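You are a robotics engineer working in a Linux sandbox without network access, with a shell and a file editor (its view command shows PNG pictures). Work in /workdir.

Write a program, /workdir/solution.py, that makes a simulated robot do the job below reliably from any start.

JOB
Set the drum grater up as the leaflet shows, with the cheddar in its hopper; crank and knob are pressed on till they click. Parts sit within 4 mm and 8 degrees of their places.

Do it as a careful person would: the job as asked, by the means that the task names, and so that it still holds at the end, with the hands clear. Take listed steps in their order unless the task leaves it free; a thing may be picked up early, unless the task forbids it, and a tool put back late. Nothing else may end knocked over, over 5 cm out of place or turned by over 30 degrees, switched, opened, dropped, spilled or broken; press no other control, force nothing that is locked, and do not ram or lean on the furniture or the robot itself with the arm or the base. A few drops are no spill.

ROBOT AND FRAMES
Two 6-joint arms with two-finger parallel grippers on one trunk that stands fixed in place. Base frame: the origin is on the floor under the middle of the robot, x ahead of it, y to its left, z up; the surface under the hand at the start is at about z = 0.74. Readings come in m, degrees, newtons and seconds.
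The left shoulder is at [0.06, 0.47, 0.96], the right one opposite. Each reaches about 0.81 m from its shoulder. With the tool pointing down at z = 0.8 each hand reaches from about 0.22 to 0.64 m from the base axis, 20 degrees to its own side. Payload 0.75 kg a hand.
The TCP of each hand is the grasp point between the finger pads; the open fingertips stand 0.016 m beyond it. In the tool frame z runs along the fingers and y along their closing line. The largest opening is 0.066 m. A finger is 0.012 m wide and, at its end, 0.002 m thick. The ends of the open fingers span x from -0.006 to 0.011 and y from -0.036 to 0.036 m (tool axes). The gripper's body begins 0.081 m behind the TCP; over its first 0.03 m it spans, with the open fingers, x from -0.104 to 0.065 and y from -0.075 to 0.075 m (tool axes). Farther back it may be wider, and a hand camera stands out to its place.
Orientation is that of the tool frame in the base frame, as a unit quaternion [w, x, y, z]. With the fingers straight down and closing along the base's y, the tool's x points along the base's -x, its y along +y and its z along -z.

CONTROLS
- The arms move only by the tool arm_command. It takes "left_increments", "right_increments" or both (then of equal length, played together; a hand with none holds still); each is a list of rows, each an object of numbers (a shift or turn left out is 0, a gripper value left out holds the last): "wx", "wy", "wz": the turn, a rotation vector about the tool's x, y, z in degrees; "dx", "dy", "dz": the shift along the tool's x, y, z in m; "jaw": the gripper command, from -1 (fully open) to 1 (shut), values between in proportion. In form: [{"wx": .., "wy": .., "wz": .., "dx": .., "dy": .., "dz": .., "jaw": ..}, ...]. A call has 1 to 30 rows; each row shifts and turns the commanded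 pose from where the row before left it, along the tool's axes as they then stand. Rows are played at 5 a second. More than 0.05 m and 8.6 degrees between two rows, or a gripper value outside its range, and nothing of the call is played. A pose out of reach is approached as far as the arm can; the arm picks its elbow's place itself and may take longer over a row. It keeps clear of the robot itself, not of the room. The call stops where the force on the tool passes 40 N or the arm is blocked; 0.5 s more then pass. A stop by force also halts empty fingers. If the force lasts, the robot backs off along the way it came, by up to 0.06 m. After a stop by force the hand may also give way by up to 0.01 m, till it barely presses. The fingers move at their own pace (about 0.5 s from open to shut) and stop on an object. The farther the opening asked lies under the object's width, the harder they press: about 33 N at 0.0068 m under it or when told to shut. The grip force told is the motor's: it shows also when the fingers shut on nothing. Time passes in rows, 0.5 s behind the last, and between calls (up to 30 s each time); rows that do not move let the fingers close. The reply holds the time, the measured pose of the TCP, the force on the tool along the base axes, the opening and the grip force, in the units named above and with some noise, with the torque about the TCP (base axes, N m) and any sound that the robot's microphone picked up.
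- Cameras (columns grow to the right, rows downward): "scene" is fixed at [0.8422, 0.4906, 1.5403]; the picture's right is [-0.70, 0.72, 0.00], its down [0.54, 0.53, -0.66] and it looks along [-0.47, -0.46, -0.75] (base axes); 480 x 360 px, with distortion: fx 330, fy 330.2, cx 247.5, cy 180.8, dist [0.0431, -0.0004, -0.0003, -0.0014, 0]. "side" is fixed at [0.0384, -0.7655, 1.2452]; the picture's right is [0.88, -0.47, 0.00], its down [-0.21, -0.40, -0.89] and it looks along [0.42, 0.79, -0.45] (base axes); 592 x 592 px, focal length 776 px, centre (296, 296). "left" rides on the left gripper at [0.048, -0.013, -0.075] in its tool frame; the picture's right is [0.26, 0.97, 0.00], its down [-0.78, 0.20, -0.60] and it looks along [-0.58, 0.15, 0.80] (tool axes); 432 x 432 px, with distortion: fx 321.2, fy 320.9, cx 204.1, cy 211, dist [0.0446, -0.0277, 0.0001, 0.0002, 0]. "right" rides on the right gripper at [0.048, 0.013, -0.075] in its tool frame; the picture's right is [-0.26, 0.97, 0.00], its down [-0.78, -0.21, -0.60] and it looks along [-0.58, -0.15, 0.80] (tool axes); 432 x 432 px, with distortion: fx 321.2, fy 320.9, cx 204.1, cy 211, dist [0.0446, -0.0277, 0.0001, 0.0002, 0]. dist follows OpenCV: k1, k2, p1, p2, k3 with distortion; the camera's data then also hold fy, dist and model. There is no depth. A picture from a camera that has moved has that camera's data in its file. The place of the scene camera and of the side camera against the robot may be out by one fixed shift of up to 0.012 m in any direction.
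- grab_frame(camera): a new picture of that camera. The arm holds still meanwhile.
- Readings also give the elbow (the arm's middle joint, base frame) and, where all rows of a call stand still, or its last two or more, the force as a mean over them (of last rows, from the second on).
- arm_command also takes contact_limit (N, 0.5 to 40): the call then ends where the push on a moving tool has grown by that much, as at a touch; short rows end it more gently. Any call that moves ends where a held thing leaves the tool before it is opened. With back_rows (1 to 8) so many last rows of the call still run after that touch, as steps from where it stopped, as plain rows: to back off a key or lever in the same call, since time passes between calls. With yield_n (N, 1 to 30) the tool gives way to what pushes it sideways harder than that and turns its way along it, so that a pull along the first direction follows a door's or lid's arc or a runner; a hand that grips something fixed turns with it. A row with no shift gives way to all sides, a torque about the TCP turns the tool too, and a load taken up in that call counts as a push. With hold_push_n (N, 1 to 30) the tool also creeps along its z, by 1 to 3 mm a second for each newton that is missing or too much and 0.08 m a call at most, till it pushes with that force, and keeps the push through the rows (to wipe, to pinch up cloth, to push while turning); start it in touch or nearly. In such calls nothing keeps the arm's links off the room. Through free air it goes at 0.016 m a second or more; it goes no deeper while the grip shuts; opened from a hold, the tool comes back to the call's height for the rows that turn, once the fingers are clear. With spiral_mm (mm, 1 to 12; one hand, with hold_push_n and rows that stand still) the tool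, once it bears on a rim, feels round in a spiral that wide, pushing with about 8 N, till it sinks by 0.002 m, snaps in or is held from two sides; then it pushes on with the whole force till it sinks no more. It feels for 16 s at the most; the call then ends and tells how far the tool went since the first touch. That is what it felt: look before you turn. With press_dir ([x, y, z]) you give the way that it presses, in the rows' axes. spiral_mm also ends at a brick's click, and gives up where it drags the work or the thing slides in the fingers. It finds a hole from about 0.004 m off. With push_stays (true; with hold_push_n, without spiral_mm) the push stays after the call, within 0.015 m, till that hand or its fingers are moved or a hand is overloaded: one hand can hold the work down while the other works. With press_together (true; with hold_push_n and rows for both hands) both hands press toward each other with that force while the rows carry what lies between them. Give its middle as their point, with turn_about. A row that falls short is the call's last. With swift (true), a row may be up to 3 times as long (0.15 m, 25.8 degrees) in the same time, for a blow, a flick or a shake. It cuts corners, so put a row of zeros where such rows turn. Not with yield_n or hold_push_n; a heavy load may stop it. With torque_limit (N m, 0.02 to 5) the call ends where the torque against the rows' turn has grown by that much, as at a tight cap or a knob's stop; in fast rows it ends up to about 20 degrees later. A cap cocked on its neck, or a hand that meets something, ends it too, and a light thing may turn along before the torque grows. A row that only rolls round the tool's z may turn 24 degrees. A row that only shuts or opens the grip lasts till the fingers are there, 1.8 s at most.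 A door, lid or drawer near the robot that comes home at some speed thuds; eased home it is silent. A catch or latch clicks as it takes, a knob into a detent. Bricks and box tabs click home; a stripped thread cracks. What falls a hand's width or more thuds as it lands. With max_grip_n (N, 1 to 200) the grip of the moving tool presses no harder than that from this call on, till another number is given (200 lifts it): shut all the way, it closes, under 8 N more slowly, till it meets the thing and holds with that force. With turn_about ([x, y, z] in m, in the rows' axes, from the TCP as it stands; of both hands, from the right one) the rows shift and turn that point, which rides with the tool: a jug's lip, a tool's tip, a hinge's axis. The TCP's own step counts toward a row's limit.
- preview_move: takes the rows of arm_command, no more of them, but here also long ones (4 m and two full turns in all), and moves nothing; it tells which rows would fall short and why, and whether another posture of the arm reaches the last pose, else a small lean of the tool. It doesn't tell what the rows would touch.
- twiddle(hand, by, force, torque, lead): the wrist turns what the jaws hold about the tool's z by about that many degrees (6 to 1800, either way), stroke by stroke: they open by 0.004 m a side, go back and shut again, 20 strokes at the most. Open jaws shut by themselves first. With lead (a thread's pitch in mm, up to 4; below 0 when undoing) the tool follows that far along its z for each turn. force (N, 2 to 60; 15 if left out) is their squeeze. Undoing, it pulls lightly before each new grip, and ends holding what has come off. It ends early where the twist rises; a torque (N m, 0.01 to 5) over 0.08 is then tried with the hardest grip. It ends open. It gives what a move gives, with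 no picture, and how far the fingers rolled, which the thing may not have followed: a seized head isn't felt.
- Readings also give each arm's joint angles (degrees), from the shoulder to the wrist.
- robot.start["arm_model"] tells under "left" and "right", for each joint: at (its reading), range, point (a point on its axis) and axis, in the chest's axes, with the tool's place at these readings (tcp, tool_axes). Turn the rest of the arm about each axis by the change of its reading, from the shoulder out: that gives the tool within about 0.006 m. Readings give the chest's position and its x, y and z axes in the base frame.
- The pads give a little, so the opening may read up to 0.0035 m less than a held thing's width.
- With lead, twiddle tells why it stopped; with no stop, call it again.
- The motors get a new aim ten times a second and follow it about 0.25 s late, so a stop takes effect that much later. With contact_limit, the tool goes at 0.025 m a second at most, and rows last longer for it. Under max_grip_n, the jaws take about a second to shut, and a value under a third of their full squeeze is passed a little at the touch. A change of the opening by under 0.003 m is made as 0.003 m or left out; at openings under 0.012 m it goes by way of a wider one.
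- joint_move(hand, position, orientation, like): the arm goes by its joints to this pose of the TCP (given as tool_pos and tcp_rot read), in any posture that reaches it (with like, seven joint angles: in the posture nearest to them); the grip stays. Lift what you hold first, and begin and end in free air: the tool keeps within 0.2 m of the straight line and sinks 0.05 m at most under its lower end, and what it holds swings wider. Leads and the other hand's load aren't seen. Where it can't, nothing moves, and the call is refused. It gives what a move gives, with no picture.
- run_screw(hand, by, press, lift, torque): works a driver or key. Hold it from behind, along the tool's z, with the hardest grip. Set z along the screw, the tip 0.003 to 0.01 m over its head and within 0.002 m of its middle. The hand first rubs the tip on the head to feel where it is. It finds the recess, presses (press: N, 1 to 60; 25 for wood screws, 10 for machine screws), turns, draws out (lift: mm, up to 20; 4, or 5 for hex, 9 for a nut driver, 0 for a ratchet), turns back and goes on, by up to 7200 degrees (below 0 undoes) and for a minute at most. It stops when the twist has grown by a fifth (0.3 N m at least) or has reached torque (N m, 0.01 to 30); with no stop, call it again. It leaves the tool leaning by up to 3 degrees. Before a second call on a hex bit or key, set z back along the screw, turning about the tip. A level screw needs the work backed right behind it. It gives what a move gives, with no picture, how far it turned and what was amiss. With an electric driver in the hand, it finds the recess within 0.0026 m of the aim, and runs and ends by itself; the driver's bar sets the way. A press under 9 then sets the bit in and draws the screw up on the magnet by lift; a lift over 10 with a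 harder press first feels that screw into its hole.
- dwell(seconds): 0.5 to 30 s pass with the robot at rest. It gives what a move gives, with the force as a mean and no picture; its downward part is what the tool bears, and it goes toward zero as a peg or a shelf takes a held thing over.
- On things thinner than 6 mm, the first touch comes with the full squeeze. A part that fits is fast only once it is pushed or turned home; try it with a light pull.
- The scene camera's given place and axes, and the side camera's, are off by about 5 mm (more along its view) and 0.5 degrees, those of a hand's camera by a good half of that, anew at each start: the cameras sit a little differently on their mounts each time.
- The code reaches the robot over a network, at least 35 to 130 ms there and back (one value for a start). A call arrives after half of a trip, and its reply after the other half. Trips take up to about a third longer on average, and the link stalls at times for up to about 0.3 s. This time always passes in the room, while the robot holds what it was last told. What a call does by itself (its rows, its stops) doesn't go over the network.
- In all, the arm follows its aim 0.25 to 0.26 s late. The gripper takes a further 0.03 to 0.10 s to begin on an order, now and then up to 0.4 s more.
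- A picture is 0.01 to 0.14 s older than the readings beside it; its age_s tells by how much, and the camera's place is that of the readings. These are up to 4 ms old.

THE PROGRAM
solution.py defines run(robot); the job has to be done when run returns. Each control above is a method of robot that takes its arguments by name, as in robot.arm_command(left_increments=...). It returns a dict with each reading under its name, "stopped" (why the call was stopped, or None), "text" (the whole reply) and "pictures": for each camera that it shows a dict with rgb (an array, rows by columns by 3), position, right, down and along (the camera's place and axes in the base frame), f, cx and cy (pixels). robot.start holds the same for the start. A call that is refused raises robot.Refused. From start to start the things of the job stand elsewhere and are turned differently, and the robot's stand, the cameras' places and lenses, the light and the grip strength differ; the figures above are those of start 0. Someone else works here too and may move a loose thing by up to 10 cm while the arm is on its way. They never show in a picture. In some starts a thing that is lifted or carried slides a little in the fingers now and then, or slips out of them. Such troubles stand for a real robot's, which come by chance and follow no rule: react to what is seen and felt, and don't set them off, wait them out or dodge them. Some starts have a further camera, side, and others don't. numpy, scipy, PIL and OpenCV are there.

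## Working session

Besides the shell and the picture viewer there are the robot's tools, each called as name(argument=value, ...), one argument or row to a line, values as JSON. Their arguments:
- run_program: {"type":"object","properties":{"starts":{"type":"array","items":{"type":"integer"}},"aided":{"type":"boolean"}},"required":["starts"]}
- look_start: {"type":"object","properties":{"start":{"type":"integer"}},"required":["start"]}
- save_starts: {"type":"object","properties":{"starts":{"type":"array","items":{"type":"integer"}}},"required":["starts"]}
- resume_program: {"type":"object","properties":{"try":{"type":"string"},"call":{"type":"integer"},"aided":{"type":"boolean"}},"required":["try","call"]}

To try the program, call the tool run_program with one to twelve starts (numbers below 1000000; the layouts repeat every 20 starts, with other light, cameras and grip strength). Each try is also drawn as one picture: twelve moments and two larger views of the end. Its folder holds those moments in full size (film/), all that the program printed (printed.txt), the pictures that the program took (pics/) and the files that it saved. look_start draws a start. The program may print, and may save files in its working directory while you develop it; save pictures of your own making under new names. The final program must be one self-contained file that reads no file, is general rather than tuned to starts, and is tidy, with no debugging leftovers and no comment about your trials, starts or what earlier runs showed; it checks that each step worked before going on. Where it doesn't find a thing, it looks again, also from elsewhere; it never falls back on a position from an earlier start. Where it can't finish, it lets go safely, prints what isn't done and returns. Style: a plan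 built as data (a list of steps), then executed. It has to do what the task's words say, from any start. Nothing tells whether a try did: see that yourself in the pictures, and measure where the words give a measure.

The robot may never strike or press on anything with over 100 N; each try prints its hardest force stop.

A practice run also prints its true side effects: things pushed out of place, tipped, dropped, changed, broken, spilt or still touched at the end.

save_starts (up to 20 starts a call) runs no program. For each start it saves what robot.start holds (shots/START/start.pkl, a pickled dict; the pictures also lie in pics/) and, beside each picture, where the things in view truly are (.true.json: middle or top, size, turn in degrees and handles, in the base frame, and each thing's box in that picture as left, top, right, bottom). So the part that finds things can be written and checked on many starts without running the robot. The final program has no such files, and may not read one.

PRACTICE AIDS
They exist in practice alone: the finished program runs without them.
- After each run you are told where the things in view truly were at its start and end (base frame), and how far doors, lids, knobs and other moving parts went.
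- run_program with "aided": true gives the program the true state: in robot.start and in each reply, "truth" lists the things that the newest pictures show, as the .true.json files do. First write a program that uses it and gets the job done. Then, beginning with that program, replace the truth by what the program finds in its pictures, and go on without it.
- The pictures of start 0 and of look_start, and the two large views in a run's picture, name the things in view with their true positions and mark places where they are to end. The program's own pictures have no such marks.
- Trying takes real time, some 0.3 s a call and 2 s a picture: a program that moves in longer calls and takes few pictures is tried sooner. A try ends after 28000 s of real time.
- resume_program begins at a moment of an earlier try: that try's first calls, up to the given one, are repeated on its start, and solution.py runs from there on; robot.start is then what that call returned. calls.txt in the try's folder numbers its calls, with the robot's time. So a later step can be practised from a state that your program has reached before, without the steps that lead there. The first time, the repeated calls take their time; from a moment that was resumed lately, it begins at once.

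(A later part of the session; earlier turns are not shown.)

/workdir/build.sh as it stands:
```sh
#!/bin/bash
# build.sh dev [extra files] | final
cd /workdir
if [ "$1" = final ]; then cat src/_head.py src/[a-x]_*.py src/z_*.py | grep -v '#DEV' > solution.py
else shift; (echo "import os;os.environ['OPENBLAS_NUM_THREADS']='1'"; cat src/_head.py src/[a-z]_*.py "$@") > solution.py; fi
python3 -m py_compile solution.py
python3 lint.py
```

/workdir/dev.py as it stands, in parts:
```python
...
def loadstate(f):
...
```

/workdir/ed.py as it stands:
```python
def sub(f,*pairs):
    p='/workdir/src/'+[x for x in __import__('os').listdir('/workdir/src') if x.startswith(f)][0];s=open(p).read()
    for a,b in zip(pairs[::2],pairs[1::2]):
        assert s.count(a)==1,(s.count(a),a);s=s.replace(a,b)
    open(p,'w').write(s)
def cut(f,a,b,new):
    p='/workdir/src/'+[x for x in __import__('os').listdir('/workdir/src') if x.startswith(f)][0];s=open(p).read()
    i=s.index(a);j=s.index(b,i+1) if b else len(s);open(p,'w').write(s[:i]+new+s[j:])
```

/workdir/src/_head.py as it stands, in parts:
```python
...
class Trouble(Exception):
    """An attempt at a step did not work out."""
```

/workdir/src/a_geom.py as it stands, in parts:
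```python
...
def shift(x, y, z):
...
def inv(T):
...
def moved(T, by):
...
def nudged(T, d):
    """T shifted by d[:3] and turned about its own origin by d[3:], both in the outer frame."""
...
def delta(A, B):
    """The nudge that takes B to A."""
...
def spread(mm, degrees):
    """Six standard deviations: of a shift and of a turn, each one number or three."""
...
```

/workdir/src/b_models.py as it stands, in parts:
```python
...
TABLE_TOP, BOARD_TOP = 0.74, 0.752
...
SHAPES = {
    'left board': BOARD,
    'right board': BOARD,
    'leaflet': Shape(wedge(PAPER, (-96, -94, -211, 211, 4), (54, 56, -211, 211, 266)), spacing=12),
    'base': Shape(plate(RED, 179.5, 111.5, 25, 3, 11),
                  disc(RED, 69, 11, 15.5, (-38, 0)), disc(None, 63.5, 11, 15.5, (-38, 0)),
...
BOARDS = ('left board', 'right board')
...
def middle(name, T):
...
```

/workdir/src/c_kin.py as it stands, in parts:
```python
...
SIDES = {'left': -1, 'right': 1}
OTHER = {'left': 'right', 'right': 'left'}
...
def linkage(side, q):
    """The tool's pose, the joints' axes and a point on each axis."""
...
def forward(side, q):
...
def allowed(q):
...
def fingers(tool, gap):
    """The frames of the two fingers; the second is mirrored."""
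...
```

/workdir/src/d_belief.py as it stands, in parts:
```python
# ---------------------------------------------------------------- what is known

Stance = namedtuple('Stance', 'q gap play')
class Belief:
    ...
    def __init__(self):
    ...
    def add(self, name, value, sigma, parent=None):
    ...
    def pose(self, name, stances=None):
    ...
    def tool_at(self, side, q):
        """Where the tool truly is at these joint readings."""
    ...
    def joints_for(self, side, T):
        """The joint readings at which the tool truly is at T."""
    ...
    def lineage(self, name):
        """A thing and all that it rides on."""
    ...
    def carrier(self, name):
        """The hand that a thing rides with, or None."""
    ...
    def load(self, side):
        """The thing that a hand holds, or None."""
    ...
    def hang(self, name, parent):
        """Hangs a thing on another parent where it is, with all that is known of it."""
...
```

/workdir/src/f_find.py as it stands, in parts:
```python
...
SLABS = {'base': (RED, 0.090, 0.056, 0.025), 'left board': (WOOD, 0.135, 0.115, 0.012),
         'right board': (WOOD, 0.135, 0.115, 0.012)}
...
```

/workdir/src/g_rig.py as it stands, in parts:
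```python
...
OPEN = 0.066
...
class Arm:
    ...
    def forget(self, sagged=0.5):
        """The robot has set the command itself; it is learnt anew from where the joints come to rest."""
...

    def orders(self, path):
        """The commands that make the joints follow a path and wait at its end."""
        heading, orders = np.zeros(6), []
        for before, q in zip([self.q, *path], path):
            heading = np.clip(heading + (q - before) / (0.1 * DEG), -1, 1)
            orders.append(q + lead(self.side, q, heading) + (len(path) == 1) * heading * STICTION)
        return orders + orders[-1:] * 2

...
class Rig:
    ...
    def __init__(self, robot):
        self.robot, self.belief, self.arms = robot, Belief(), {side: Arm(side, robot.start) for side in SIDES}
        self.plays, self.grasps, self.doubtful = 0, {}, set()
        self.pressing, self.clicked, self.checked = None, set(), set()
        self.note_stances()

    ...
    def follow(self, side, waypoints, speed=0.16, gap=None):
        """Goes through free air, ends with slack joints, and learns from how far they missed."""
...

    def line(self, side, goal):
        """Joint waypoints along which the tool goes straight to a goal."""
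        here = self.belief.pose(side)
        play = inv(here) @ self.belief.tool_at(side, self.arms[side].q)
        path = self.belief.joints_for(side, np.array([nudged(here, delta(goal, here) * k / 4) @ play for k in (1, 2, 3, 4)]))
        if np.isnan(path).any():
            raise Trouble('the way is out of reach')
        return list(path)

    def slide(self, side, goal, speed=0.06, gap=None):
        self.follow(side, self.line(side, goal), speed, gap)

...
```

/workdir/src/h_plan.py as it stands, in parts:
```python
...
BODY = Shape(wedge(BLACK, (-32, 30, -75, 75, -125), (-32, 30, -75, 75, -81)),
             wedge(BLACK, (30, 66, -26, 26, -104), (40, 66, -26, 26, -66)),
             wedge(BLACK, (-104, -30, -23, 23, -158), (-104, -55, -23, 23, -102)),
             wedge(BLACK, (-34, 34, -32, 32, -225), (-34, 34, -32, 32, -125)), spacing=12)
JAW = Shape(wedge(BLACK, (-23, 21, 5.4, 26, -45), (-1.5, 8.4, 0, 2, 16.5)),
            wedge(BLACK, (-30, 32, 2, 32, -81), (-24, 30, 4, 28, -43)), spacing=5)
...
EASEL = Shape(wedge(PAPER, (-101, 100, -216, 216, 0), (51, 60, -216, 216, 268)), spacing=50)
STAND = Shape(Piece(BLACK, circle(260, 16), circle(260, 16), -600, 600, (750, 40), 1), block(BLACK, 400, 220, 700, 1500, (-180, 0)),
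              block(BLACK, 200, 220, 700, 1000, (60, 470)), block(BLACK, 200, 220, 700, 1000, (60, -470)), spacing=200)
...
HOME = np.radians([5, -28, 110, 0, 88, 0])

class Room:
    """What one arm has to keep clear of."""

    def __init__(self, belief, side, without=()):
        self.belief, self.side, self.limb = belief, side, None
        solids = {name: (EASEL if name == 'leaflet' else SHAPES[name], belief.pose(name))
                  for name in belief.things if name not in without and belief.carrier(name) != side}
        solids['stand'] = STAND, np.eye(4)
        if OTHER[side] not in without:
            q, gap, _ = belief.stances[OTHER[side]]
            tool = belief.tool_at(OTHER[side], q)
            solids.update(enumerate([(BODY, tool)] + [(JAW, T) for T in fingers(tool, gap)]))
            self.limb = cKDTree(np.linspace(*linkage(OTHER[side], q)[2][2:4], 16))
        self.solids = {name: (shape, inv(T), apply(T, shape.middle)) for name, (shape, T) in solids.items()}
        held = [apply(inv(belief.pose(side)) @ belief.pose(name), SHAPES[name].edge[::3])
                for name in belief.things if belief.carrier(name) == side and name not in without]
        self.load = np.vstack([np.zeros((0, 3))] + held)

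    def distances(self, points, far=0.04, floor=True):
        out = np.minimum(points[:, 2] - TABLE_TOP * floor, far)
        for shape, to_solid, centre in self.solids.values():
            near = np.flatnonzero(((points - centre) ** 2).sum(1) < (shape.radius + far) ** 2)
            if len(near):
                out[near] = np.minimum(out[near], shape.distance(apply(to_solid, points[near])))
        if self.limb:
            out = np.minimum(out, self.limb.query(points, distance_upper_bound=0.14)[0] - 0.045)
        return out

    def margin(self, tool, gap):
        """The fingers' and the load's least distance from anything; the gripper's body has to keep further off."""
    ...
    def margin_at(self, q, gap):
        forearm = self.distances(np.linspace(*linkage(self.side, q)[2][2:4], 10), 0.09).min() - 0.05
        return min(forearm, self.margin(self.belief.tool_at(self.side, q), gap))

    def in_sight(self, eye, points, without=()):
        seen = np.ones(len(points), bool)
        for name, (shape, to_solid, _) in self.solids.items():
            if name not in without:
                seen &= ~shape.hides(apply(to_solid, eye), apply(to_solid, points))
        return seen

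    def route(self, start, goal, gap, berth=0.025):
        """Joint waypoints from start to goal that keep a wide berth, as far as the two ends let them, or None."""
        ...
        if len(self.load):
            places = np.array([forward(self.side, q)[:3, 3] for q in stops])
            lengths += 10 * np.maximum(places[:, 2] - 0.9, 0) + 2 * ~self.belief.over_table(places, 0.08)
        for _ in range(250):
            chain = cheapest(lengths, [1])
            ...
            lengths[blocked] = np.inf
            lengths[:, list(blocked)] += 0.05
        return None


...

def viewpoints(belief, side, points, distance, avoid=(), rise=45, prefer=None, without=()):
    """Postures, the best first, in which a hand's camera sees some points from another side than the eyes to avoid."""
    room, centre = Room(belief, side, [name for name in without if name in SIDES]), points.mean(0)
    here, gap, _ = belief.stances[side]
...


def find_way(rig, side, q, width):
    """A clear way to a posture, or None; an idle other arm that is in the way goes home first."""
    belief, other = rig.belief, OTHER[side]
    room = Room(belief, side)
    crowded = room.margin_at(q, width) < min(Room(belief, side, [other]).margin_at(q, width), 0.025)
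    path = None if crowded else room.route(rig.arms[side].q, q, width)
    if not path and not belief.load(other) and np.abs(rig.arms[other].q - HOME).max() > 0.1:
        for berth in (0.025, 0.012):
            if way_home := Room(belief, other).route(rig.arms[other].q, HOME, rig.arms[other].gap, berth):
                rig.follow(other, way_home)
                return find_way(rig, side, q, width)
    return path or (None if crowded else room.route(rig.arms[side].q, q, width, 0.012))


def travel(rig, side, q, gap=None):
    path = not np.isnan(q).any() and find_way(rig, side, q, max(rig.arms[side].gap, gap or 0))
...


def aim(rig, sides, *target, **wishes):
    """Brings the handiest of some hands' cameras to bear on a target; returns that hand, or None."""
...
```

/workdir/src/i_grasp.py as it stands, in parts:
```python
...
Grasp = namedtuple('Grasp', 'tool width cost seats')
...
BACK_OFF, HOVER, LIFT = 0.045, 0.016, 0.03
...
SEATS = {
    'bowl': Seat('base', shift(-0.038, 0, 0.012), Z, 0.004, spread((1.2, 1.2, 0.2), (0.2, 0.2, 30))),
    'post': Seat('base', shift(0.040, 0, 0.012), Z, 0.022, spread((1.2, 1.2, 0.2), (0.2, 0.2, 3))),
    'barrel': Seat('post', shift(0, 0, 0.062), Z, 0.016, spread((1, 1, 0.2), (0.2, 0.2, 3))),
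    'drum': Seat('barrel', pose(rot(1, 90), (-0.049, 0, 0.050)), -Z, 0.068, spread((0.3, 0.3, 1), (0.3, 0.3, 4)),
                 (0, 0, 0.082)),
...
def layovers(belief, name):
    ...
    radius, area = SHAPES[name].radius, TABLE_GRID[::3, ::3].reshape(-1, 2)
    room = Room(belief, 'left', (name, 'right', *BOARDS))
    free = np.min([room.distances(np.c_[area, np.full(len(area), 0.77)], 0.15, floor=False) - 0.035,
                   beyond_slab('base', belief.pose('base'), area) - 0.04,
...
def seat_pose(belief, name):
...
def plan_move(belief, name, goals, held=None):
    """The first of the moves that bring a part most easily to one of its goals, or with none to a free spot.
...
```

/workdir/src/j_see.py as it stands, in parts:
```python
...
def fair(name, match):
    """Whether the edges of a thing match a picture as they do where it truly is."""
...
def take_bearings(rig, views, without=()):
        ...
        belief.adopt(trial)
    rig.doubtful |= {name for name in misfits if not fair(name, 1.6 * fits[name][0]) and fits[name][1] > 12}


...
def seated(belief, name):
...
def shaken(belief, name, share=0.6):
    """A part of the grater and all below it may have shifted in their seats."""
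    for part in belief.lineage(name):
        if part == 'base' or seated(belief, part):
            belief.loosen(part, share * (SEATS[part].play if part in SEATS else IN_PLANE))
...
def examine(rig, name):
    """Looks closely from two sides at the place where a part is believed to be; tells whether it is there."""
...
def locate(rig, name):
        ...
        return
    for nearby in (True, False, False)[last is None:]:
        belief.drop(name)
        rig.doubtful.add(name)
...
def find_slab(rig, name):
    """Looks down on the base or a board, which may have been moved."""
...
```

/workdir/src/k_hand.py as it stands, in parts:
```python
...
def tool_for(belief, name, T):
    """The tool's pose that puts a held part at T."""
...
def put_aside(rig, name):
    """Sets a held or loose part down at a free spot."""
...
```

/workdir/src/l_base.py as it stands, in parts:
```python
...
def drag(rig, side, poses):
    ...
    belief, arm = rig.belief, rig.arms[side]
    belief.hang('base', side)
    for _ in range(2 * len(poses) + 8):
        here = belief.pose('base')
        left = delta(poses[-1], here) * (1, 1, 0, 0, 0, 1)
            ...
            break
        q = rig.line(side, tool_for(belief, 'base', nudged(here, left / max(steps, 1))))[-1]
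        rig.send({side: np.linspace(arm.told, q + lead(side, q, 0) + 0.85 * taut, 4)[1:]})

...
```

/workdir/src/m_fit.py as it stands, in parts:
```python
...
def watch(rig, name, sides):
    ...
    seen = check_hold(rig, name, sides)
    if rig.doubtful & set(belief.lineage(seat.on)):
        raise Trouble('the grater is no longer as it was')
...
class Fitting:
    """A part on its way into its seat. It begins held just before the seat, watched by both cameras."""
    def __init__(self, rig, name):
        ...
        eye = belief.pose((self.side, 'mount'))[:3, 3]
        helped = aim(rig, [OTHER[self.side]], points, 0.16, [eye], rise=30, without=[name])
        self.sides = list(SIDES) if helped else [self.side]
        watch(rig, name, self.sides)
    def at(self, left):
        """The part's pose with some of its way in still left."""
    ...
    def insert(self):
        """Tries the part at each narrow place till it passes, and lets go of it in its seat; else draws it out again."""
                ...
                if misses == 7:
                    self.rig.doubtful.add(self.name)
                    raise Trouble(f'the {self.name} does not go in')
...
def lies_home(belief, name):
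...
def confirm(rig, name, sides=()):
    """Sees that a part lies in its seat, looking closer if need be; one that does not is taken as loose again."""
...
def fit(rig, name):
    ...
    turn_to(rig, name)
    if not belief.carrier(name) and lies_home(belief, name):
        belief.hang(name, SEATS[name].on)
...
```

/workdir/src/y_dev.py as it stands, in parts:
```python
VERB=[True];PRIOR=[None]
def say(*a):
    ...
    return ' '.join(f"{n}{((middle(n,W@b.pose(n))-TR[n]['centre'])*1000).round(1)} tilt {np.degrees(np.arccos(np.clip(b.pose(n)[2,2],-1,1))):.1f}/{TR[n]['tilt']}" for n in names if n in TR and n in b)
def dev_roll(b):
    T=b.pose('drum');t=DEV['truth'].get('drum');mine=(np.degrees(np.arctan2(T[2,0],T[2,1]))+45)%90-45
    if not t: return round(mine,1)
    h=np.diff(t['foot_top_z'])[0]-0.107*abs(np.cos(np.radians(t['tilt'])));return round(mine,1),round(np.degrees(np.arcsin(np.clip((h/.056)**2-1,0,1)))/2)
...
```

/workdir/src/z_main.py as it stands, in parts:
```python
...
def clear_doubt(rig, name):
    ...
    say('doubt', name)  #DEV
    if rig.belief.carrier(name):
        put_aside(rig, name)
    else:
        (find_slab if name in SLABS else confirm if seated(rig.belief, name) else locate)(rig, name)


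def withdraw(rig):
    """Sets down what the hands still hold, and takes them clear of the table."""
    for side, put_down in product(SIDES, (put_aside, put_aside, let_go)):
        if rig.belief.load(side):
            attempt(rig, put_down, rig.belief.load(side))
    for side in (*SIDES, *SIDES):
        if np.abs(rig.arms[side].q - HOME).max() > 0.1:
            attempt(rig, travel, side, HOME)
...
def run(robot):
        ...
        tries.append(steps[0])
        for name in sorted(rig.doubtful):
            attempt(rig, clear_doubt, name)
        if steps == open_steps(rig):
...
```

```bash
cd /workdir && python3 - <<'E'
from dev import *
import glob
s=pickle.load(open(glob.glob('shots/*/start.pkl')[0],'rb'));print([j['range'] for j in s['arm_model']['left']['joints']] if 'joints' in s['arm_model']['left'] else s['arm_model']['left'])
def rec(f):
    with open(f,'rb') as h:
        while 1:
            try: yield pickle.load(h)
            except EOFError: return
Q=[]
for f in glob.glob('runs/02[4-8]_*/log.pk'):
    for r in rec(f):
        if r[0]=='sent':
            Q.append(np.degrees(r[6]))
            if '028_start11' in f and r[1] in(86,87,88,95,105,106): print(r[1],np.degrees(r[6]),np.degrees(r[4]),repr(r[8]['text'][:90]),r[8]['left_wrist_torque'],r[8]['time_s'])
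Q=np.array(Q);print(Q.min(0),Q.max(0),np.sort(Q[:,1])[-400::40])
E
grep -v -e choose -e steer runs/028_start11/log.txt | awk '/TROUBLE 105/{p=1} p{print} /observe 118/{exit}' | cut -c1-175
```

```text
{'at': [56.03, 39.64, 0.0, 35.22, 0.02, 106.03, 55.95], 'range': [[-175.0, 175.0], [-104.0, 70.0], [0.0, 0.0], [2.0, 178.0], [-175.0, 175.0], [-105.0, 126.0], [-175.0, 175.0]], 'point': [[0.06, 0.47, -0.0481], [0.06, 0.47, 0.0], [0.06, 0.47, 0.0], [0.1926, 0.2733, 0.193], [0.3004, 0.1131, 0.2453], [0.3544, 0.0331, 0.2714], [0.3534, 0.0344, 0.1667]], 'axis': [[0.0, 0.0, -1.0], [0.8293, 0.5588, 0.0], [0.0, 0.0, 0.0], [0.8293, 0.5588, 0.0], [-0.5394, 0.8005, -0.2612], [0.8294, 0.5587, -0.0004], [0.0091, -0.0127, 0.9999]], 'slides': [False, False, False, False, False, False, False], 'tcp': [0.3526, 0.0356, 0.0717], 'tool_axes': [[-1.0, 0.0007, 0.0083], [0.0008, 0.9999, 0.0127], [-0.0083, 0.0127, -0.9999]]}
86 [ 61.92  53.37  61.47 -24.99  59.79  70.21] [ 64.39  53.5   58.53 -24.77  62.76  76.14] 'time_s: 167.3\nleft_tool_pos: [0.3945, -0.0023, 0.7811]\nleft_tcp_rot: [0.194, 0.029, 0.98, ' [-0.53, -0.05, -0.53] 167.3
87 [ 61.96  53.4   61.38 -25.    59.89  70.31] [ 65.2   54.08  57.3  -24.95  64.64  79.09] 'time_s: 168.5\nleft_tool_pos: [0.3944, -0.0024, 0.7811]\nleft_tcp_rot: [0.194, 0.028, 0.98, ' [-0.44, -0.18, -0.5] 168.5
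88 [ 61.97  53.4   61.36 -25.    59.96  70.31] [ 65.89  54.56  56.26 -25.11  66.23  81.6 ] 'time_s: 169.7\nleft_tool_pos: [0.3944, -0.0024, 0.7811]\nleft_tcp_rot: [0.194, 0.028, 0.98, ' [-0.46, -0.16, -0.49] 169.7
95 [ 62.07  53.49  61.27 -25.22  60.07  70.8 ] [ 68.57  56.38  52.35 -25.69  72.25  90.93] 'time_s: 177.8\nleft_tool_pos: [0.3941, -0.0026, 0.7811]\nleft_tcp_rot: [0.196, 0.026, 0.98, ' [-0.37, 0.04, -0.59] 177.8
105 [49.51 70.49 20.18  0.68 71.17 -2.4 ] [52.94 53.79 50.55 -7.51 56.84 18.72] 'time_s: 192.3\nleft_tool_pos: [0.4901, -0.0372, 0.8108]\nleft_tcp_rot: [0.143, 0.431, 0.888,' [-0.19, -0.28, 0.05] 192.3
106 [49.52 70.63 20.91  0.71 70.99 -2.49] [49.51 68.97 20.    0.69 71.11 -2.4 ] 'time_s: 193.4\nleft_tool_pos: [0.4884, -0.0356, 0.8047]\nleft_tcp_rot: [0.137, 0.432, 0.889,' [0.24, 0.17, 0.01] 193.4
106 [ 51.02  22.21  80.21   6.21  69.7  -14.19] [ 51.02  21.07  79.65   6.25  69.67 -14.19] 'time_s: 193.4\nleft_tool_pos: [0.4884, -0.0356, 0.8047]\nleft_tcp_rot: [0.137, 0.432, 0.889,' [0.24, 0.17, 0.01] 193.4
[ -41.62  -29.08   20.18 -109.29   21.99 -158.4 ] [ 82.48  70.63 146.61 132.32 113.52 155.19] [50.58 50.97 51.71 53.   53.48 53.8  55.28 57.01 58.53 60.8 ]
TROUBLE 105 the arm stopped: out of reach 
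== state bowl call 106 t 193.4 cpu 54 wall 268
  bearings left board:0.95/17 right board:0.90/3 pusher:0.68/15 left:0.87/72
  track bowl 0.76/168 rival 0.74 [0.72 0.78] [-0.18  1.12 -0.63  2.37 -0.21 -0.05] [0.17 0.17]
 examine 110 bowl True bowl[0.1 0.6 0.9] tilt 20.9/21
FIT bowl 403.3 20.9
plan bowl [(0), (1)] left [(1.5), (1.5)] tool [-0.05 -0.15 -0.99] [ 0.11 -0.18 -0.98] 0.0035
  bearings left board:0.96/4 left:0.64/35
  track bowl 0.76/96 rival 0.77 [0.55 0.67] [-0.14  0.03 -0.03 -0.05 -0.    0.  ] [0.51 0.49]
 observe 112 ['left'] lost [] base[-39.3  15.1   1.6] tilt 0.0/0 bowl[-0.1  0.6  0.8] tilt 20.9/21
 gripped bowl 0.0024 0.0035 32.8
  bearings left board:0.92/3 left:0.53/19
  track bowl 0.70/48 rival 0.71 [0.43 0.53] [-0.34 -1.59 -0.38 -0.23 -0.13  0.79] [1.86 0.89]
 observe 118 ['left'] lost [] base[-39.3  15.1   1.6] tilt 0.0/0 bowl[0.7 1.2 0.6] tilt 21.1/21
```

```bash
cd /workdir && cat > e3.py <<'E'
from ed import *
cut('h_','    def __init__(self, belief, side, without=()):','        self.solids = {name: (shape, inv','''    def __init__(self, belief, side, without=(), ahead=()):
        """Ahead are postures that the other arm is yet to pass through."""
        self.belief, self.side, self.limb = belief, side, None
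        self.floor = 0 if 'table' in without else TABLE_TOP
        solids = {name: (EASEL if name == 'leaflet' else SHAPES[name], belief.pose(name))
                  for name in belief.things if name not in without and belief.carrier(name) != side}
        solids['stand'] = STAND, np.eye(4)
        if OTHER[side] not in without:
            q, gap, _ = belief.stances[OTHER[side]]
            tools = [belief.tool_at(OTHER[side], q) for q in (q, *ahead)]
            solids.update(enumerate([(BODY, T) for T in tools] + [(JAW, U) for T in tools for U in fingers(T, gap)]))
            self.limb = cKDTree(np.vstack([forearm(OTHER[side], q) for q in (q, *ahead)]))
''')
sub('h_',"def distances(self, points, far=0.04, floor=True):","def distances(self, points, far=0.04):","TABLE_TOP * floor, far)","self.floor, far)",
"""        forearm = self.distances(np.linspace(*linkage(self.side, q)[2][2:4], 10), 0.09).min() - 0.05
        return min(forearm, self.margin(self.belief.tool_at(self.side, q), gap))""",
"""        return min(self.distances(forearm(self.side, q), 0.09).min() - 0.05,
                   self.margin(self.belief.tool_at(self.side, q), gap))""",
"class Room:",'''def forearm(side, q):
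    return np.linspace(*linkage(side, q)[2][2:4], 12)


class Room:''')
sub('i_',"(name, 'right', *BOARDS))","(name, 'right', 'table', *BOARDS))",", 0.15, floor=False)",", 0.15)")
E
python3 e3.py; ./build.sh dev; python3 - <<'E'
from dev import *
b=loadstate('runs/028_start11/state_106.pk')
qr=np.radians([ 51.02,22.21,80.21,6.21,69.7,-14.19])
b.stances['right']=Stance(qr,.066,b.stances['right'].play)
for q in ([56.5,50.2,68.4,-20,47.4,43.4],[61.92,53.37,61.47,-24.99,59.79,70.21]):
    q=np.radians(q);R=Room(b,'left',[*b.things,'table']);print(R.margin_at(q,.042),R.margin(b.tool_at('left',q),.042),R.limb.query(forearm('left',q))[0].min(),[linkage(s,x)[2][3] for s,x in(('left',q),('right',qr))],forward('right',qr)[:3,3],forward('left',q)[:3,3])
    A=np.linspace(linkage('left',q)[2][3],forward('left',q)[:3,3],21);B=np.linspace(linkage('right',qr)[2][3],forward('right',qr)[:3,3],21)
    for n,P,Q in(('hand-hand',A,B),('fore-hand',forearm('left',q),B),('hand-fore',A,forearm('right',qr))):
        D=np.linalg.norm(P[:,None]-Q,axis=2);print(n,D.min(),np.unravel_index(D.argmin(),D.shape))
E
```

```text
0.023545962572097776 0.034 0.2330336220423225 [array([0.35, 0.03, 0.96]), array([ 0.35, -0.11,  1.15])] [ 0.35 -0.08  0.95] [0.42 0.01 0.78]
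hand-hand 0.10264787113128562 (np.int64(2), np.int64(20))
fore-hand 0.10377882650052501 (np.int64(11), np.int64(20))
hand-fore 0.2330336220423225 (np.int64(0), np.int64(11))
-0.018705937266349795 -0.00601430930569768 0.21193308814795184 [array([ 0.32, -0.01,  0.97]), array([ 0.35, -0.11,  1.15])] [ 0.35 -0.08  0.95] [ 0.39 -0.    0.78]
hand-hand 0.06972422357297295 (np.int64(2), np.int64(20))
fore-hand 0.07239659411608168 (np.int64(11), np.int64(20))
hand-fore 0.21193308814795184 (np.int64(0), np.int64(11))
```

```bash
cd /workdir && cat > e4.py <<'E'
from ed import *
sub('g_','''    def line(self, side, goal):
        """Joint waypoints along which the tool goes straight to a goal."""''','''    def send_home(self, side):
        """Takes an idle arm out of the other's way; tells whether it went."""
        arm = self.arms[side]
        for berth in (0.025, 0.012) * (not self.belief.load(side) and not arm.is_home()):
            if path := Room(self.belief, side).route(arm.q, HOME, arm.gap, berth):
                self.follow(side, path)
                return True
        return False

    def crowded(self, side, q, berth):
        """Whether a posture brings an arm too near the other."""
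        return Room(self.belief, side, (*self.belief.things, 'table', 'stand')).margin_at(q, OPEN) < berth

    def line(self, side, goal):
        """Joint waypoints along which the tool goes straight to a goal; the other arm makes room for them."""''',
"""            raise Trouble('the way is out of reach')
""","""            raise Trouble('the way is out of reach')
        if self.crowded(side, path[-1], 0.012):
            say('CROWDED', DEV['calls'])  #DEV
            self.send_home(OTHER[side])
""","    def orders(self, path):","""    def is_home(self):
        return np.abs(self.q - HOME).max() < 0.1

    def orders(self, path):""")
sub('z_',"np.abs(rig.arms[side].q - HOME).max() > 0.1","not rig.arms[side].is_home()")
sub('h_',"        solids['stand'] = STAND, np.eye(4)\n","        if 'stand' not in without:\n            solids['stand'] = STAND, np.eye(4)\n",
"prefer=None, without=()):","prefer=None, without=(), ahead=()):","if name in SIDES]), points.mean(0)","if name in SIDES], ahead), points.mean(0)")
cut('h_','def find_way','def travel','''def find_way(rig, side, q, width):
    """A clear way to a posture, or None; an idle other arm that is in the way goes home first."""
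    if rig.crowded(side, q, 0.025) and not rig.send_home(OTHER[side]):
        return None
    for berth in (0.025, 0.02, 0.012, 0.012):
        if path := Room(rig.belief, side).route(rig.arms[side].q, q, width, berth):
            return path
        rig.send_home(OTHER[side])
    return None


''')
sub('m_',"""        helped = aim(rig, [OTHER[self.side]], points, 0.16, [eye], rise=30, without=[name])
""","""        tools = [tool_for(belief, name, self.at(self.seat.left)) @ shift(0, 0, -back) for back in (0, BACK_OFF)]
        ahead = [q for q in belief.joints_for(self.side, np.array(tools)) if allowed(q)]
        helped = aim(rig, [OTHER[self.side]], points, 0.16, [eye], rise=30, without=[name], ahead=ahead)
""","self.rig.doubtful.add(self.name)","self.rig.doubtful |= {self.name, self.seat.on}",
"""    if rig.doubtful & set(belief.lineage(seat.on)):""","""    rig.doubtful |= rig.misfits & {seat.on}
    if rig.doubtful & set(belief.lineage(seat.on)):""")
sub('h_',"            if name not in without:\n                seen","            if name not in without:\n                seen")
sub('g_',"self.plays, self.grasps, self.doubtful = 0, {}, set()","self.plays, self.grasps, self.misfits, self.doubtful = 0, {}, set(), set()")
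sub('j_',"""    rig.doubtful |= {name for name in misfits if not fair(name, 1.6 * fits[name][0]) and fits[name][1] > 12}
""","""    rig.misfits = {name for name in misfits if fits[name][1] > 12}
    rig.doubtful |= {name for name in rig.misfits if not fair(name, 1.6 * fits[name][0])}
""",'''may have shifted in their seats."""
    for part in belief.lineage(name):
''','''may have shifted in their seats; what was tipped falls back."""
    for part in belief.lineage(name):
        if part in ('post', 'barrel') and seated(belief, part):
            seat = SEATS[part]
            off = delta(inv(seat.pose) @ belief.value[part], np.eye(4))
            belief.value[part] = seat.pose @ nudged(np.eye(4), np.clip(off, -2.5 * seat.play, 2.5 * seat.play))
''',"""        return
    for nearby in""","""        return
    home = seat_pose(belief, name) if last is not None and SEATS[name].on in belief else None
    if home is not None and np.linalg.norm((middle(name, home) - last)[:2]) < 0.06:
        belief.add(name, home, spread(3, 4))
        if examine(rig, name):
            return
    for nearby in""")
cut('z_',"    if rig.belief.carrier(name):\n        put_aside","def withdraw","""    if rig.belief.carrier(name):
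        put_aside(rig, name)
    elif seated(rig.belief, name):
        find_slab(rig, 'base')
        for part in reversed(rig.belief.lineage(name)):
            if seated(rig.belief, part):
                confirm(rig, part)
    else:
        (find_slab if name in SLABS else locate)(rig, name)


""")
sub('z_',"for name in sorted(rig.doubtful):\n","for name in filter(lambda name: name in rig.doubtful, SHAPES):\n")
sub('l_',"""    belief.hang('base', side)
""","""    belief.hang('base', side)
    record = [np.inf] * 3
""","""            break
        q = rig.line""","""            break
        if steps > record[-3] - 0.1:
            arm.forget(1)
            raise Trouble('the arm is held up')
        record.append(steps)
        q = rig.line""")
sub('y_',"def dev_roll(b):\n","def dev_roll(b):\n    if 'drum' not in b: return\n")
E
python3 e4.py; ./build.sh dev; sed -n 80,122p src/d_belief.py; python3 - <<'E'
from dev import *
import time
b=loadstate('runs/028_start8/state_414.pk');VERB[0]=0
d=pickle.load(open('runs/028_start8/state_414.pk','rb'));g=Grasp(*d[4]['grasps']['right']);seat=SEATS['pusher']
goal=seat_pose(b,'pusher')@shift(*seat.out*seat.left);m=plan_move(b,'pusher',[goal],g)
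q=b.joints_for('right',tool_for(b,'pusher',moved(m.end,Z*.029)));R=Room(b,'right');s=b.stances['right']
print(np.degrees([s.q,q,b.stances['left'].q]),R.margin_at(s.q,s.gap),R.margin_at(q,s.gap))
for berth in (.025,.012,.012,.008):
    t=time.time();p=R.route(s.q,q,s.gap,berth);print(berth,p and len(p),time.time()-t)
print([round(R.margin_at(x,s.gap)*1000) for x in np.linspace(s.q,q,15)])
E
```

```text
    def lineage(self, name):
        """A thing and all that it rides on."""
        return [name] + (self.lineage(self.parent[name]) if self.parent.get(name) else [])

    def carrier(self, name):
        """The hand that a thing rides with, or None."""
        return next((side for side in SIDES if side in self.lineage(name)), None)

    def load(self, side):
        """The thing that a hand holds, or None."""
        return next((name for name in self.things if self.parent[name] == side), None)

    def relabel(self, name, twin):
        """Turns a part's frame by one of its symmetries."""
        change = np.eye(len(self.cov))
        change[self.span(name), self.span(name)] = adjoint(inv(twin))
        self.value[name], self.cov = self.value[name] @ twin, change @ self.cov @ change.T

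    def hang(self, name, parent):
        """Hangs a thing on another parent where it is, with all that is known of it."""
        (T, A), (U, B) = self.locate(name), self.locate(parent)
        change = np.eye(len(self.cov))
        change[self.span(name)] = adjoint(inv(T)) @ (A - B)
        self.cov = change @ self.cov @ change.T
        self.parent[name], self.value[name] = parent, inv(U) @ T

    def loosen(self, name, sigma, where=None):
        """The thing may have moved by sigma along and about the axes of a frame (its own middle by default)."""
        A = adjoint(shift(*SHAPES[name].middle) if where is None else inv(self.pose(name)) @ where)
        self.cov[self.span(name), self.span(name)] += A @ np.diag(sigma ** 2) @ A.T

    def tie(self, name, goal, where, sigma, against=None):
        """The thing is known to lie at the goal, to within sigma along and about the axes of a frame."""
        (T, A), (_, B) = self.locate(name), self.locate(against)
        rows = adjoint(inv(where)) @ (A - B) / sigma[:, None]
        miss = delta(inv(where) @ goal @ inv(T) @ where, np.eye(4)) / sigma
        self.sharpen(rows.T @ rows)
        self.correct(self.cov @ rows.T @ miss)

    def doubt(self, name, against, where, stances=None):
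        """The covariance of one pose against another, in the axes of a frame."""
        A = adjoint(inv(where)) @ (self.locate(name, stances)[1] - self.locate(against, stances)[1])
        return A @ self.cov @ A.T
[[  24.39   53.81   55.78   -8.     53.88   22.21]
 [  76.51   43.7    80.52 -102.02   89.37  120.35]
 [   4.71  -28.3   109.72    0.21   88.01   -0.21]] 0.02547267694884303 0.01599753648042679
0.025 None 3.738461494445801
0.012 None 3.6560566425323486
0.012 None 3.523854970932007
0.008 None 4.072043180465698
[25, 16, 13, 17, 22, 14, -5, -21, -23, -24, -16, -16, -12, -2, 16]
```

```bash
cd /workdir && python3 - <<'E'
from ed import *
sub('h_',"""            lengths += 10 * np.maximum(places[:, 2] - 0.9, 0) + 2""","""            excess = places[:, 2] - max(0.9, *places[:2, 2] + 0.03)
            lengths += 10 * np.maximum(excess, 0) + 2""","""        for _ in range(250):""","""        for tried in range(250):""","lengths[:, list(blocked)] += 0.05","lengths[:, list(blocked)] += 0.05 + tried / 300")
cut('m_',"    if not belief.carrier(name) and lies_home","# ------","""    sides = []
    if belief.carrier(name) or not lies_home(belief, name):
        fitting = Fitting(rig, name)
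        fitting.insert()
        sides = fitting.sides
    belief.add(name, SEATS[name].pose, spread(1.5, 2.5), SEATS[name].on)
    rig.doubtful.add(name)
    confirm(rig, name, sides)


""")
E
./build.sh dev; python3 - <<'E'
from dev import *
import time
b=loadstate('runs/028_start8/state_414.pk');VERB[0]=0
q=np.radians([76.51,43.7,80.52,-102.02,89.37,120.35]);R=Room(b,'right');s=b.stances['right']
for berth in (.025,.025,.012):
    t=time.time();p=R.route(s.q,q,s.gap,berth);print(berth,p and [forward('right',x)[:3,3] for x in p],time.time()-t)
E
```

```text
0.025 [array([ 0.41, -0.  ,  1.18]), array([ 0.37, -0.01,  1.  ])] 3.9397406578063965
0.025 [array([ 0.37, -0.06,  1.21]), array([ 0.37, -0.01,  1.  ])] 3.2181849479675293
0.012 [array([ 0.43, -0.06,  1.12]), array([ 0.37, -0.01,  1.  ])] 3.2904574871063232
```

run_program(
  starts=[6,16,17,18,4,9],
  aided=true,
)

```text
start 6: the program ran to its end; ended at 871 s after 407 calls; force stops 0; side effects: none; picture: runs/029_start6/film.png
truly, at the start (base frame, m): grater base middle [0.424, 0.051, 0.757], turned -70.0 degrees; grater post middle [0.381, -0.351, 0.791], turned -129.0 degrees; grater barrel middle [0.354, 0.246, 0.798], turned 142.0 degrees; grating drum middle [0.308, 0.368, 0.779], turned 90.0 degrees; grater hopper middle [0.524, -0.227, 0.763], turned -93.0 degrees; cheddar block middle [0.505, -0.331, 0.756], turned -30.0 degrees; grater pusher middle [0.343, -0.278, 0.782], turned 178.0 degrees; small blue bowl middle [0.421, 0.436, 0.775], turned 25.0 degrees; grater crank middle [0.296, -0.127, 0.764], turned 0.0 degrees; grater knob middle [0.283, -0.209, 0.764], turned 0.0 degrees; prep board middle [0.349, -0.217, 0.746], turned -90.0 degrees; grater leaflet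 middle [0.624, 0.055, 0.873], turned -90.0 degrees; prep board middle [0.366, 0.32, 0.75], turned -90.0 degrees
truly, at the end (base frame, m): grater base middle [0.389, 0.027, 0.757], turned -92.0 degrees; grater post middle [0.388, -0.013, 0.791], turned 87.0 degrees; grater barrel middle [0.389, -0.017, 0.86], turned -93.0 degrees; grating drum middle [0.389, -0.017, 0.863], turned 106.0 degrees; grater hopper middle [0.388, -0.013, 0.922], turned 177.0 degrees; cheddar block middle [0.388, -0.012, 0.909], turned -3.0 degrees; grater pusher middle [0.387, -0.012, 0.96], turned 87.0 degrees; small blue bowl middle [0.391, 0.064, 0.775], turned 142.0 degrees; grater crank middle [0.385, -0.072, 0.832], turned 169.0 degrees; grater knob middle [0.384, -0.084, 0.801], turned -1.0 degrees; prep board middle [0.366, 0.32, 0.75], turned -90.0 degrees; prep board middle [0.349, -0.217, 0.746], turned -90.0 degrees
The grater is set up.

start 16: the program ran to its end; ended at 950 s after 460 calls; force stops 0; side effects: none; picture: runs/029_start16/film.png
truly, at the start (base frame, m): grater base middle [0.427, 0.108, 0.757], turned -99.0 degrees; grater post middle [0.35, -0.006, 0.756], turned -79.0 degrees; grater barrel middle [0.376, 0.307, 0.798], turned 16.0 degrees; grating drum middle [0.335, 0.463, 0.779], turned 81.0 degrees; grater hopper middle [0.419, -0.166, 0.778], turned 27.0 degrees; cheddar block middle [0.44, -0.221, 0.773], turned -74.0 degrees; grater pusher middle [0.513, -0.262, 0.782], turned 100.0 degrees; small blue bowl middle [0.465, 0.51, 0.775], turned -91.0 degrees; grater crank middle [0.318, -0.117, 0.764], turned 15.0 degrees; grater knob middle [0.327, -0.199, 0.764], turned 15.0 degrees; prep board middle [0.393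, -0.191, 0.746], turned -75.0 degrees; grater leaflet middle [0.674, 0.034, 0.873], turned -85.0 degrees
truly, at the end (base frame, m): grater base middle [0.389, 0.063, 0.757], turned -91.0 degrees; grater post middle [0.389, 0.023, 0.791], turned 179.0 degrees; grater barrel middle [0.388, 0.019, 0.86], turned -91.0 degrees; grating drum middle [0.388, 0.019, 0.863], turned 176.0 degrees; grater hopper middle [0.388, 0.023, 0.922], turned 0.0 degrees; cheddar block middle [0.387, 0.022, 0.909], turned 90.0 degrees; grater pusher middle [0.387, 0.023, 0.96], turned -90.0 degrees; small blue bowl middle [0.391, 0.101, 0.775], turned 37.0 degrees; grater crank middle [0.387, -0.037, 0.832], turned 176.0 degrees; grater knob middle [0.386, -0.048, 0.801], turned 0.0 degrees; prep board middle [0.385, 0.407, 0.75], turned -99.0 degrees; prep board middle [0.393, -0.19, 0.746], turned -75.0 degrees
Trouble: the grater is no longer as it was
The grater is set up.

start 17: the program ran to its end; ended at 856 s after 421 calls; force stops 0; side effects: none; picture: runs/029_start17/film.png
truly, at the start (base frame, m): grater base middle [0.494, 0.047, 0.757], turned -101.0 degrees; grater post middle [0.451, -0.195, 0.791], turned 150.0 degrees; grater barrel middle [0.429, 0.253, 0.798], turned 63.0 degrees; grating drum middle [0.371, 0.391, 0.779], turned 82.0 degrees; grater hopper middle [0.544, -0.239, 0.778], turned -30.0 degrees; cheddar block middle [0.346, -0.263, 0.773], turned 130.0 degrees; grater pusher middle [0.462, -0.315, 0.782], turned 107.0 degrees; small blue bowl middle [0.563, 0.425, 0.772], turned -147.0 degrees; grater crank middle [0.406, -0.124, 0.764], turned -5.0 degrees; grater knob middle [0.386, -0.204, 0.764], turned -5.0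 degrees; prep board middle [0.451, -0.218, 0.746], turned -95.0 degrees; prep board middle [0.422, 0.336, 0.75], turned -98.0 degrees; grater leaflet middle [0.718, 0.013, 0.873], turned -84.0 degrees
truly, at the end (base frame, m): grater base middle [0.392, 0.033, 0.757], turned -95.0 degrees; grater post middle [0.389, -0.007, 0.791], turned 175.0 degrees; grater barrel middle [0.389, -0.011, 0.86], turned -95.0 degrees; grating drum middle [0.389, -0.01, 0.863], turned 163.0 degrees; grater hopper middle [0.389, -0.006, 0.922], turned -5.0 degrees; cheddar block middle [0.391, -0.006, 0.909], turned -6.0 degrees; grater pusher middle [0.391, -0.006, 0.96], turned -4.0 degrees; small blue bowl middle [0.396, 0.07, 0.775], turned -170.0 degrees; grater crank middle [0.384, -0.065, 0.832], turned 135.0 degrees; grater knob middle [0.383, -0.077, 0.801], turned -5.0 degrees; prep board middle [0.422, 0.336, 0.75], turned -98.0 degrees; prep board middle [0.451, -0.218, 0.746], turned -95.0 degrees
Trouble: the bowl has shifted in the fingers
The grater is set up.

start 18: the program ran to its end; ended at 915 s after 428 calls; force stops 0; side effects: none; picture: runs/029_start18/film.png
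truly, at the start (base frame, m): grater base middle [0.442, 0.078, 0.757], turned -88.0 degrees; grater post middle [0.41, -0.292, 0.791], turned -146.0 degrees; grater barrel middle [0.499, 0.291, 0.798], turned -115.0 degrees; grating drum middle [0.329, 0.452, 0.779], turned 89.0 degrees; grater hopper middle [0.39, -0.152, 0.778], turned 93.0 degrees; cheddar block middle [0.51, -0.166, 0.773], turned -120.0 degrees; grater pusher middle [0.584, -0.25, 0.761], turned 82.0 degrees; small blue bowl middle [0.474, 0.491, 0.775], turned -137.0 degrees; grater crank middle [0.346, -0.077, 0.764], turned 0.0 degrees; grater knob middle [0.333, -0.159, 0.764], turned 0.0 degrees; prep board middle [0.399, -0.167, 0.746], turned -90.0 degrees; grater leaflet middle [0.674, 0.105, 0.873], turned -90.0 degrees; prep board middle [0.386, 0.403, 0.75], turned -91.0 degrees
truly, at the end (base frame, m): grater base middle [0.376, 0.082, 0.757], turned -89.0 degrees; grater post middle [0.377, 0.042, 0.791], turned 91.0 degrees; grater barrel middle [0.377, 0.039, 0.86], turned -90.0 degrees; grating drum middle [0.377, 0.038, 0.863], turned 166.0 degrees; grater hopper middle [0.378, 0.043, 0.922], turned 90.0 degrees; cheddar block middle [0.379, 0.041, 0.909], turned 0.0 degrees; grater pusher middle [0.379, 0.043, 0.96], turned 90.0 degrees; small blue bowl middle [0.376, 0.119, 0.775], turned 165.0 degrees; grater crank middle [0.377, -0.017, 0.832], turned 169.0 degrees; grater knob middle [0.377, -0.029, 0.801], turned 0.0 degrees; prep board middle [0.386, 0.403, 0.75], turned -91.0 degrees
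Trouble: the base is no longer where it was
The grater is set up.

start 4: the program ran to its end; ended at 1253 s after 577 calls; force stops 0; side effects: none; picture: runs/029_start4/film.png
truly, at the start (base frame, m): grater base middle [0.415, 0.054, 0.757], turned 89.0 degrees; grater post middle [0.437, -0.096, 0.791], turned -36.0 degrees; grater barrel middle [0.299, 0.28, 0.798], turned -101.0 degrees; grating drum middle [0.297, 0.434, 0.779], turned 83.0 degrees; grater hopper middle [0.454, -0.237, 0.778], turned 18.0 degrees; cheddar block middle [0.355, -0.218, 0.773], turned 173.0 degrees; grater pusher middle [0.323, -0.302, 0.782], turned 36.0 degrees; small blue bowl middle [0.446, 0.338, 0.775], turned 127.0 degrees; grater crank middle [0.296, -0.126, 0.764], turned 0.0 degrees; grater knob middle [0.282, -0.208, 0.764], turned 0.0 degrees; prep board middle [0.348, -0.217, 0.746], turned -90.0 degrees; grater leaflet middle [0.622, 0.001, 0.873], turned -85.0 degrees; prep board middle [0.349, 0.379, 0.75], turned -97.0 degrees
truly, at the end (base frame, m): grater base middle [0.373, 0.027, 0.757], turned -82.0 degrees; grater post middle [0.379, -0.012, 0.791], turned 8.0 degrees; grater barrel middle [0.38, -0.016, 0.86], turned -82.0 degrees; grating drum middle [0.38, -0.014, 0.863], turned 9.0 degrees; grater hopper middle [0.454, -0.237, 0.778], turned 18.0 degrees; cheddar block middle [0.355, -0.218, 0.773], turned 173.0 degrees; grater pusher middle [0.323, -0.302, 0.782], turned 36.0 degrees; small blue bowl middle [0.368, 0.064, 0.775], turned -111.0 degrees; grater crank middle [0.393, -0.068, 0.833], turned 9.0 degrees; grater knob middle [0.402, -0.151, 0.764], turned -121.0 degrees; prep board middle [0.349,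 0.379, 0.75], turned -97.0 degrees; prep board middle [0.348, -0.217, 0.746], turned -90.0 degrees
Trouble: the arm stopped: stopped in row 3 (left hand): the held thing left the tool; the commanded pose is now the measured one
Trouble: the knob does not go in
Trouble: the drum is not seen in its seat
Trouble: the grater is no longer as it was
Trouble: the drum is not seen in its seat
Trouble: the grater is no longer as it was
Trouble: the drum is not seen in its seat
Trouble: there is no place to look from
Trouble: the grater is no longer as it was
Trouble: the drum is not seen in its seat
Trouble: there is no place to look from
Trouble: the grater is no longer as it was
Trouble: the drum is not seen in its seat
Trouble: there is no place to look from
Trouble: the grater is no longer as it was
Not done: slide the knob onto the pin; press the knob on till it clicks; let the crank hang straight down; set the hopper in the barrel; put the cheddar into the hopper; set the pusher on the cheddar; look the grater over

start 9: the program ran to its end; ended at 1017 s after 477 calls; force stops 0; side effects: none; picture: runs/029_start9/film.png
truly, at the start (base frame, m): grater base middle [0.462, -0.04, 0.757], turned -92.0 degrees; grater post middle [0.432, -0.202, 0.791], turned -82.0 degrees; grater barrel middle [0.483, 0.23, 0.798], turned 82.0 degrees; grating drum middle [0.356, 0.272, 0.779], turned 89.0 degrees; grater hopper middle [0.495, -0.325, 0.778], turned -19.0 degrees; cheddar block middle [0.395, -0.352, 0.773], turned -22.0 degrees; grater pusher middle [0.454, -0.403, 0.782], turned -92.0 degrees; small blue bowl middle [0.358, 0.14, 0.775], turned 74.0 degrees; grater crank middle [0.341, -0.217, 0.764], turned -2.0 degrees; grater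 knob middle [0.325, -0.298, 0.764], turned -2.0 degrees; prep board middle [0.391, -0.309, 0.746], turned -92.0 degrees; prep board middle [0.414, 0.224, 0.75], turned -91.0 degrees; grater leaflet middle [0.666, -0.033, 0.873], turned -86.0 degrees
truly, at the end (base frame, m): grater base middle [0.396, -0.026, 0.757], turned -92.0 degrees; grater post middle [0.395, -0.065, 0.791], turned 179.0 degrees; grater barrel middle [0.395, -0.07, 0.86], turned -90.0 degrees; grating drum middle [0.395, -0.068, 0.863], turned -179.0 degrees; grater hopper middle [0.495, -0.325, 0.778], turned -19.0 degrees; cheddar block middle [0.394, -0.351, 0.773], turned -24.0 degrees; grater pusher middle [0.455, -0.396, 0.782], turned -106.0 degrees; small blue bowl middle [0.397, 0.012, 0.775], turned -133.0 degrees; grater crank middle [0.402, -0.563, 0.755], turned 120.0 degrees; grater knob middle [0.325, -0.298, 0.764], turned -2.0 degrees; prep board middle [0.391, -0.309, 0.746], turned -92.0 degrees; prep board middle [0.414, 0.224, 0.75], turned -91.0 degrees
Trouble: the barrel has shifted in the fingers
Trouble: the drum has shifted in the fingers
Trouble: the crank has not stayed on
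Trouble: the arm stopped: stopped in row 7 (right hand): the held thing left the tool; the commanded pose is now the measured one
Trouble: the crank has not stayed on
Trouble: the crank is no longer where it was
Trouble: the arm stopped: stopped in row 9 (right hand): the held thing left the tool; the commanded pose is now the measured one
Trouble: the arm stopped: stopped in row 6 (right hand): the held thing left the tool; the commanded pose is now the measured one
Not done: slide the crank onto the shaft; press the crank on till it clicks; slide the knob onto the pin; press the knob on till it clicks; let the crank hang straight down; set the hopper in the barrel; put the cheddar into the hopper; set the pusher on the cheddar; look the grater over
```

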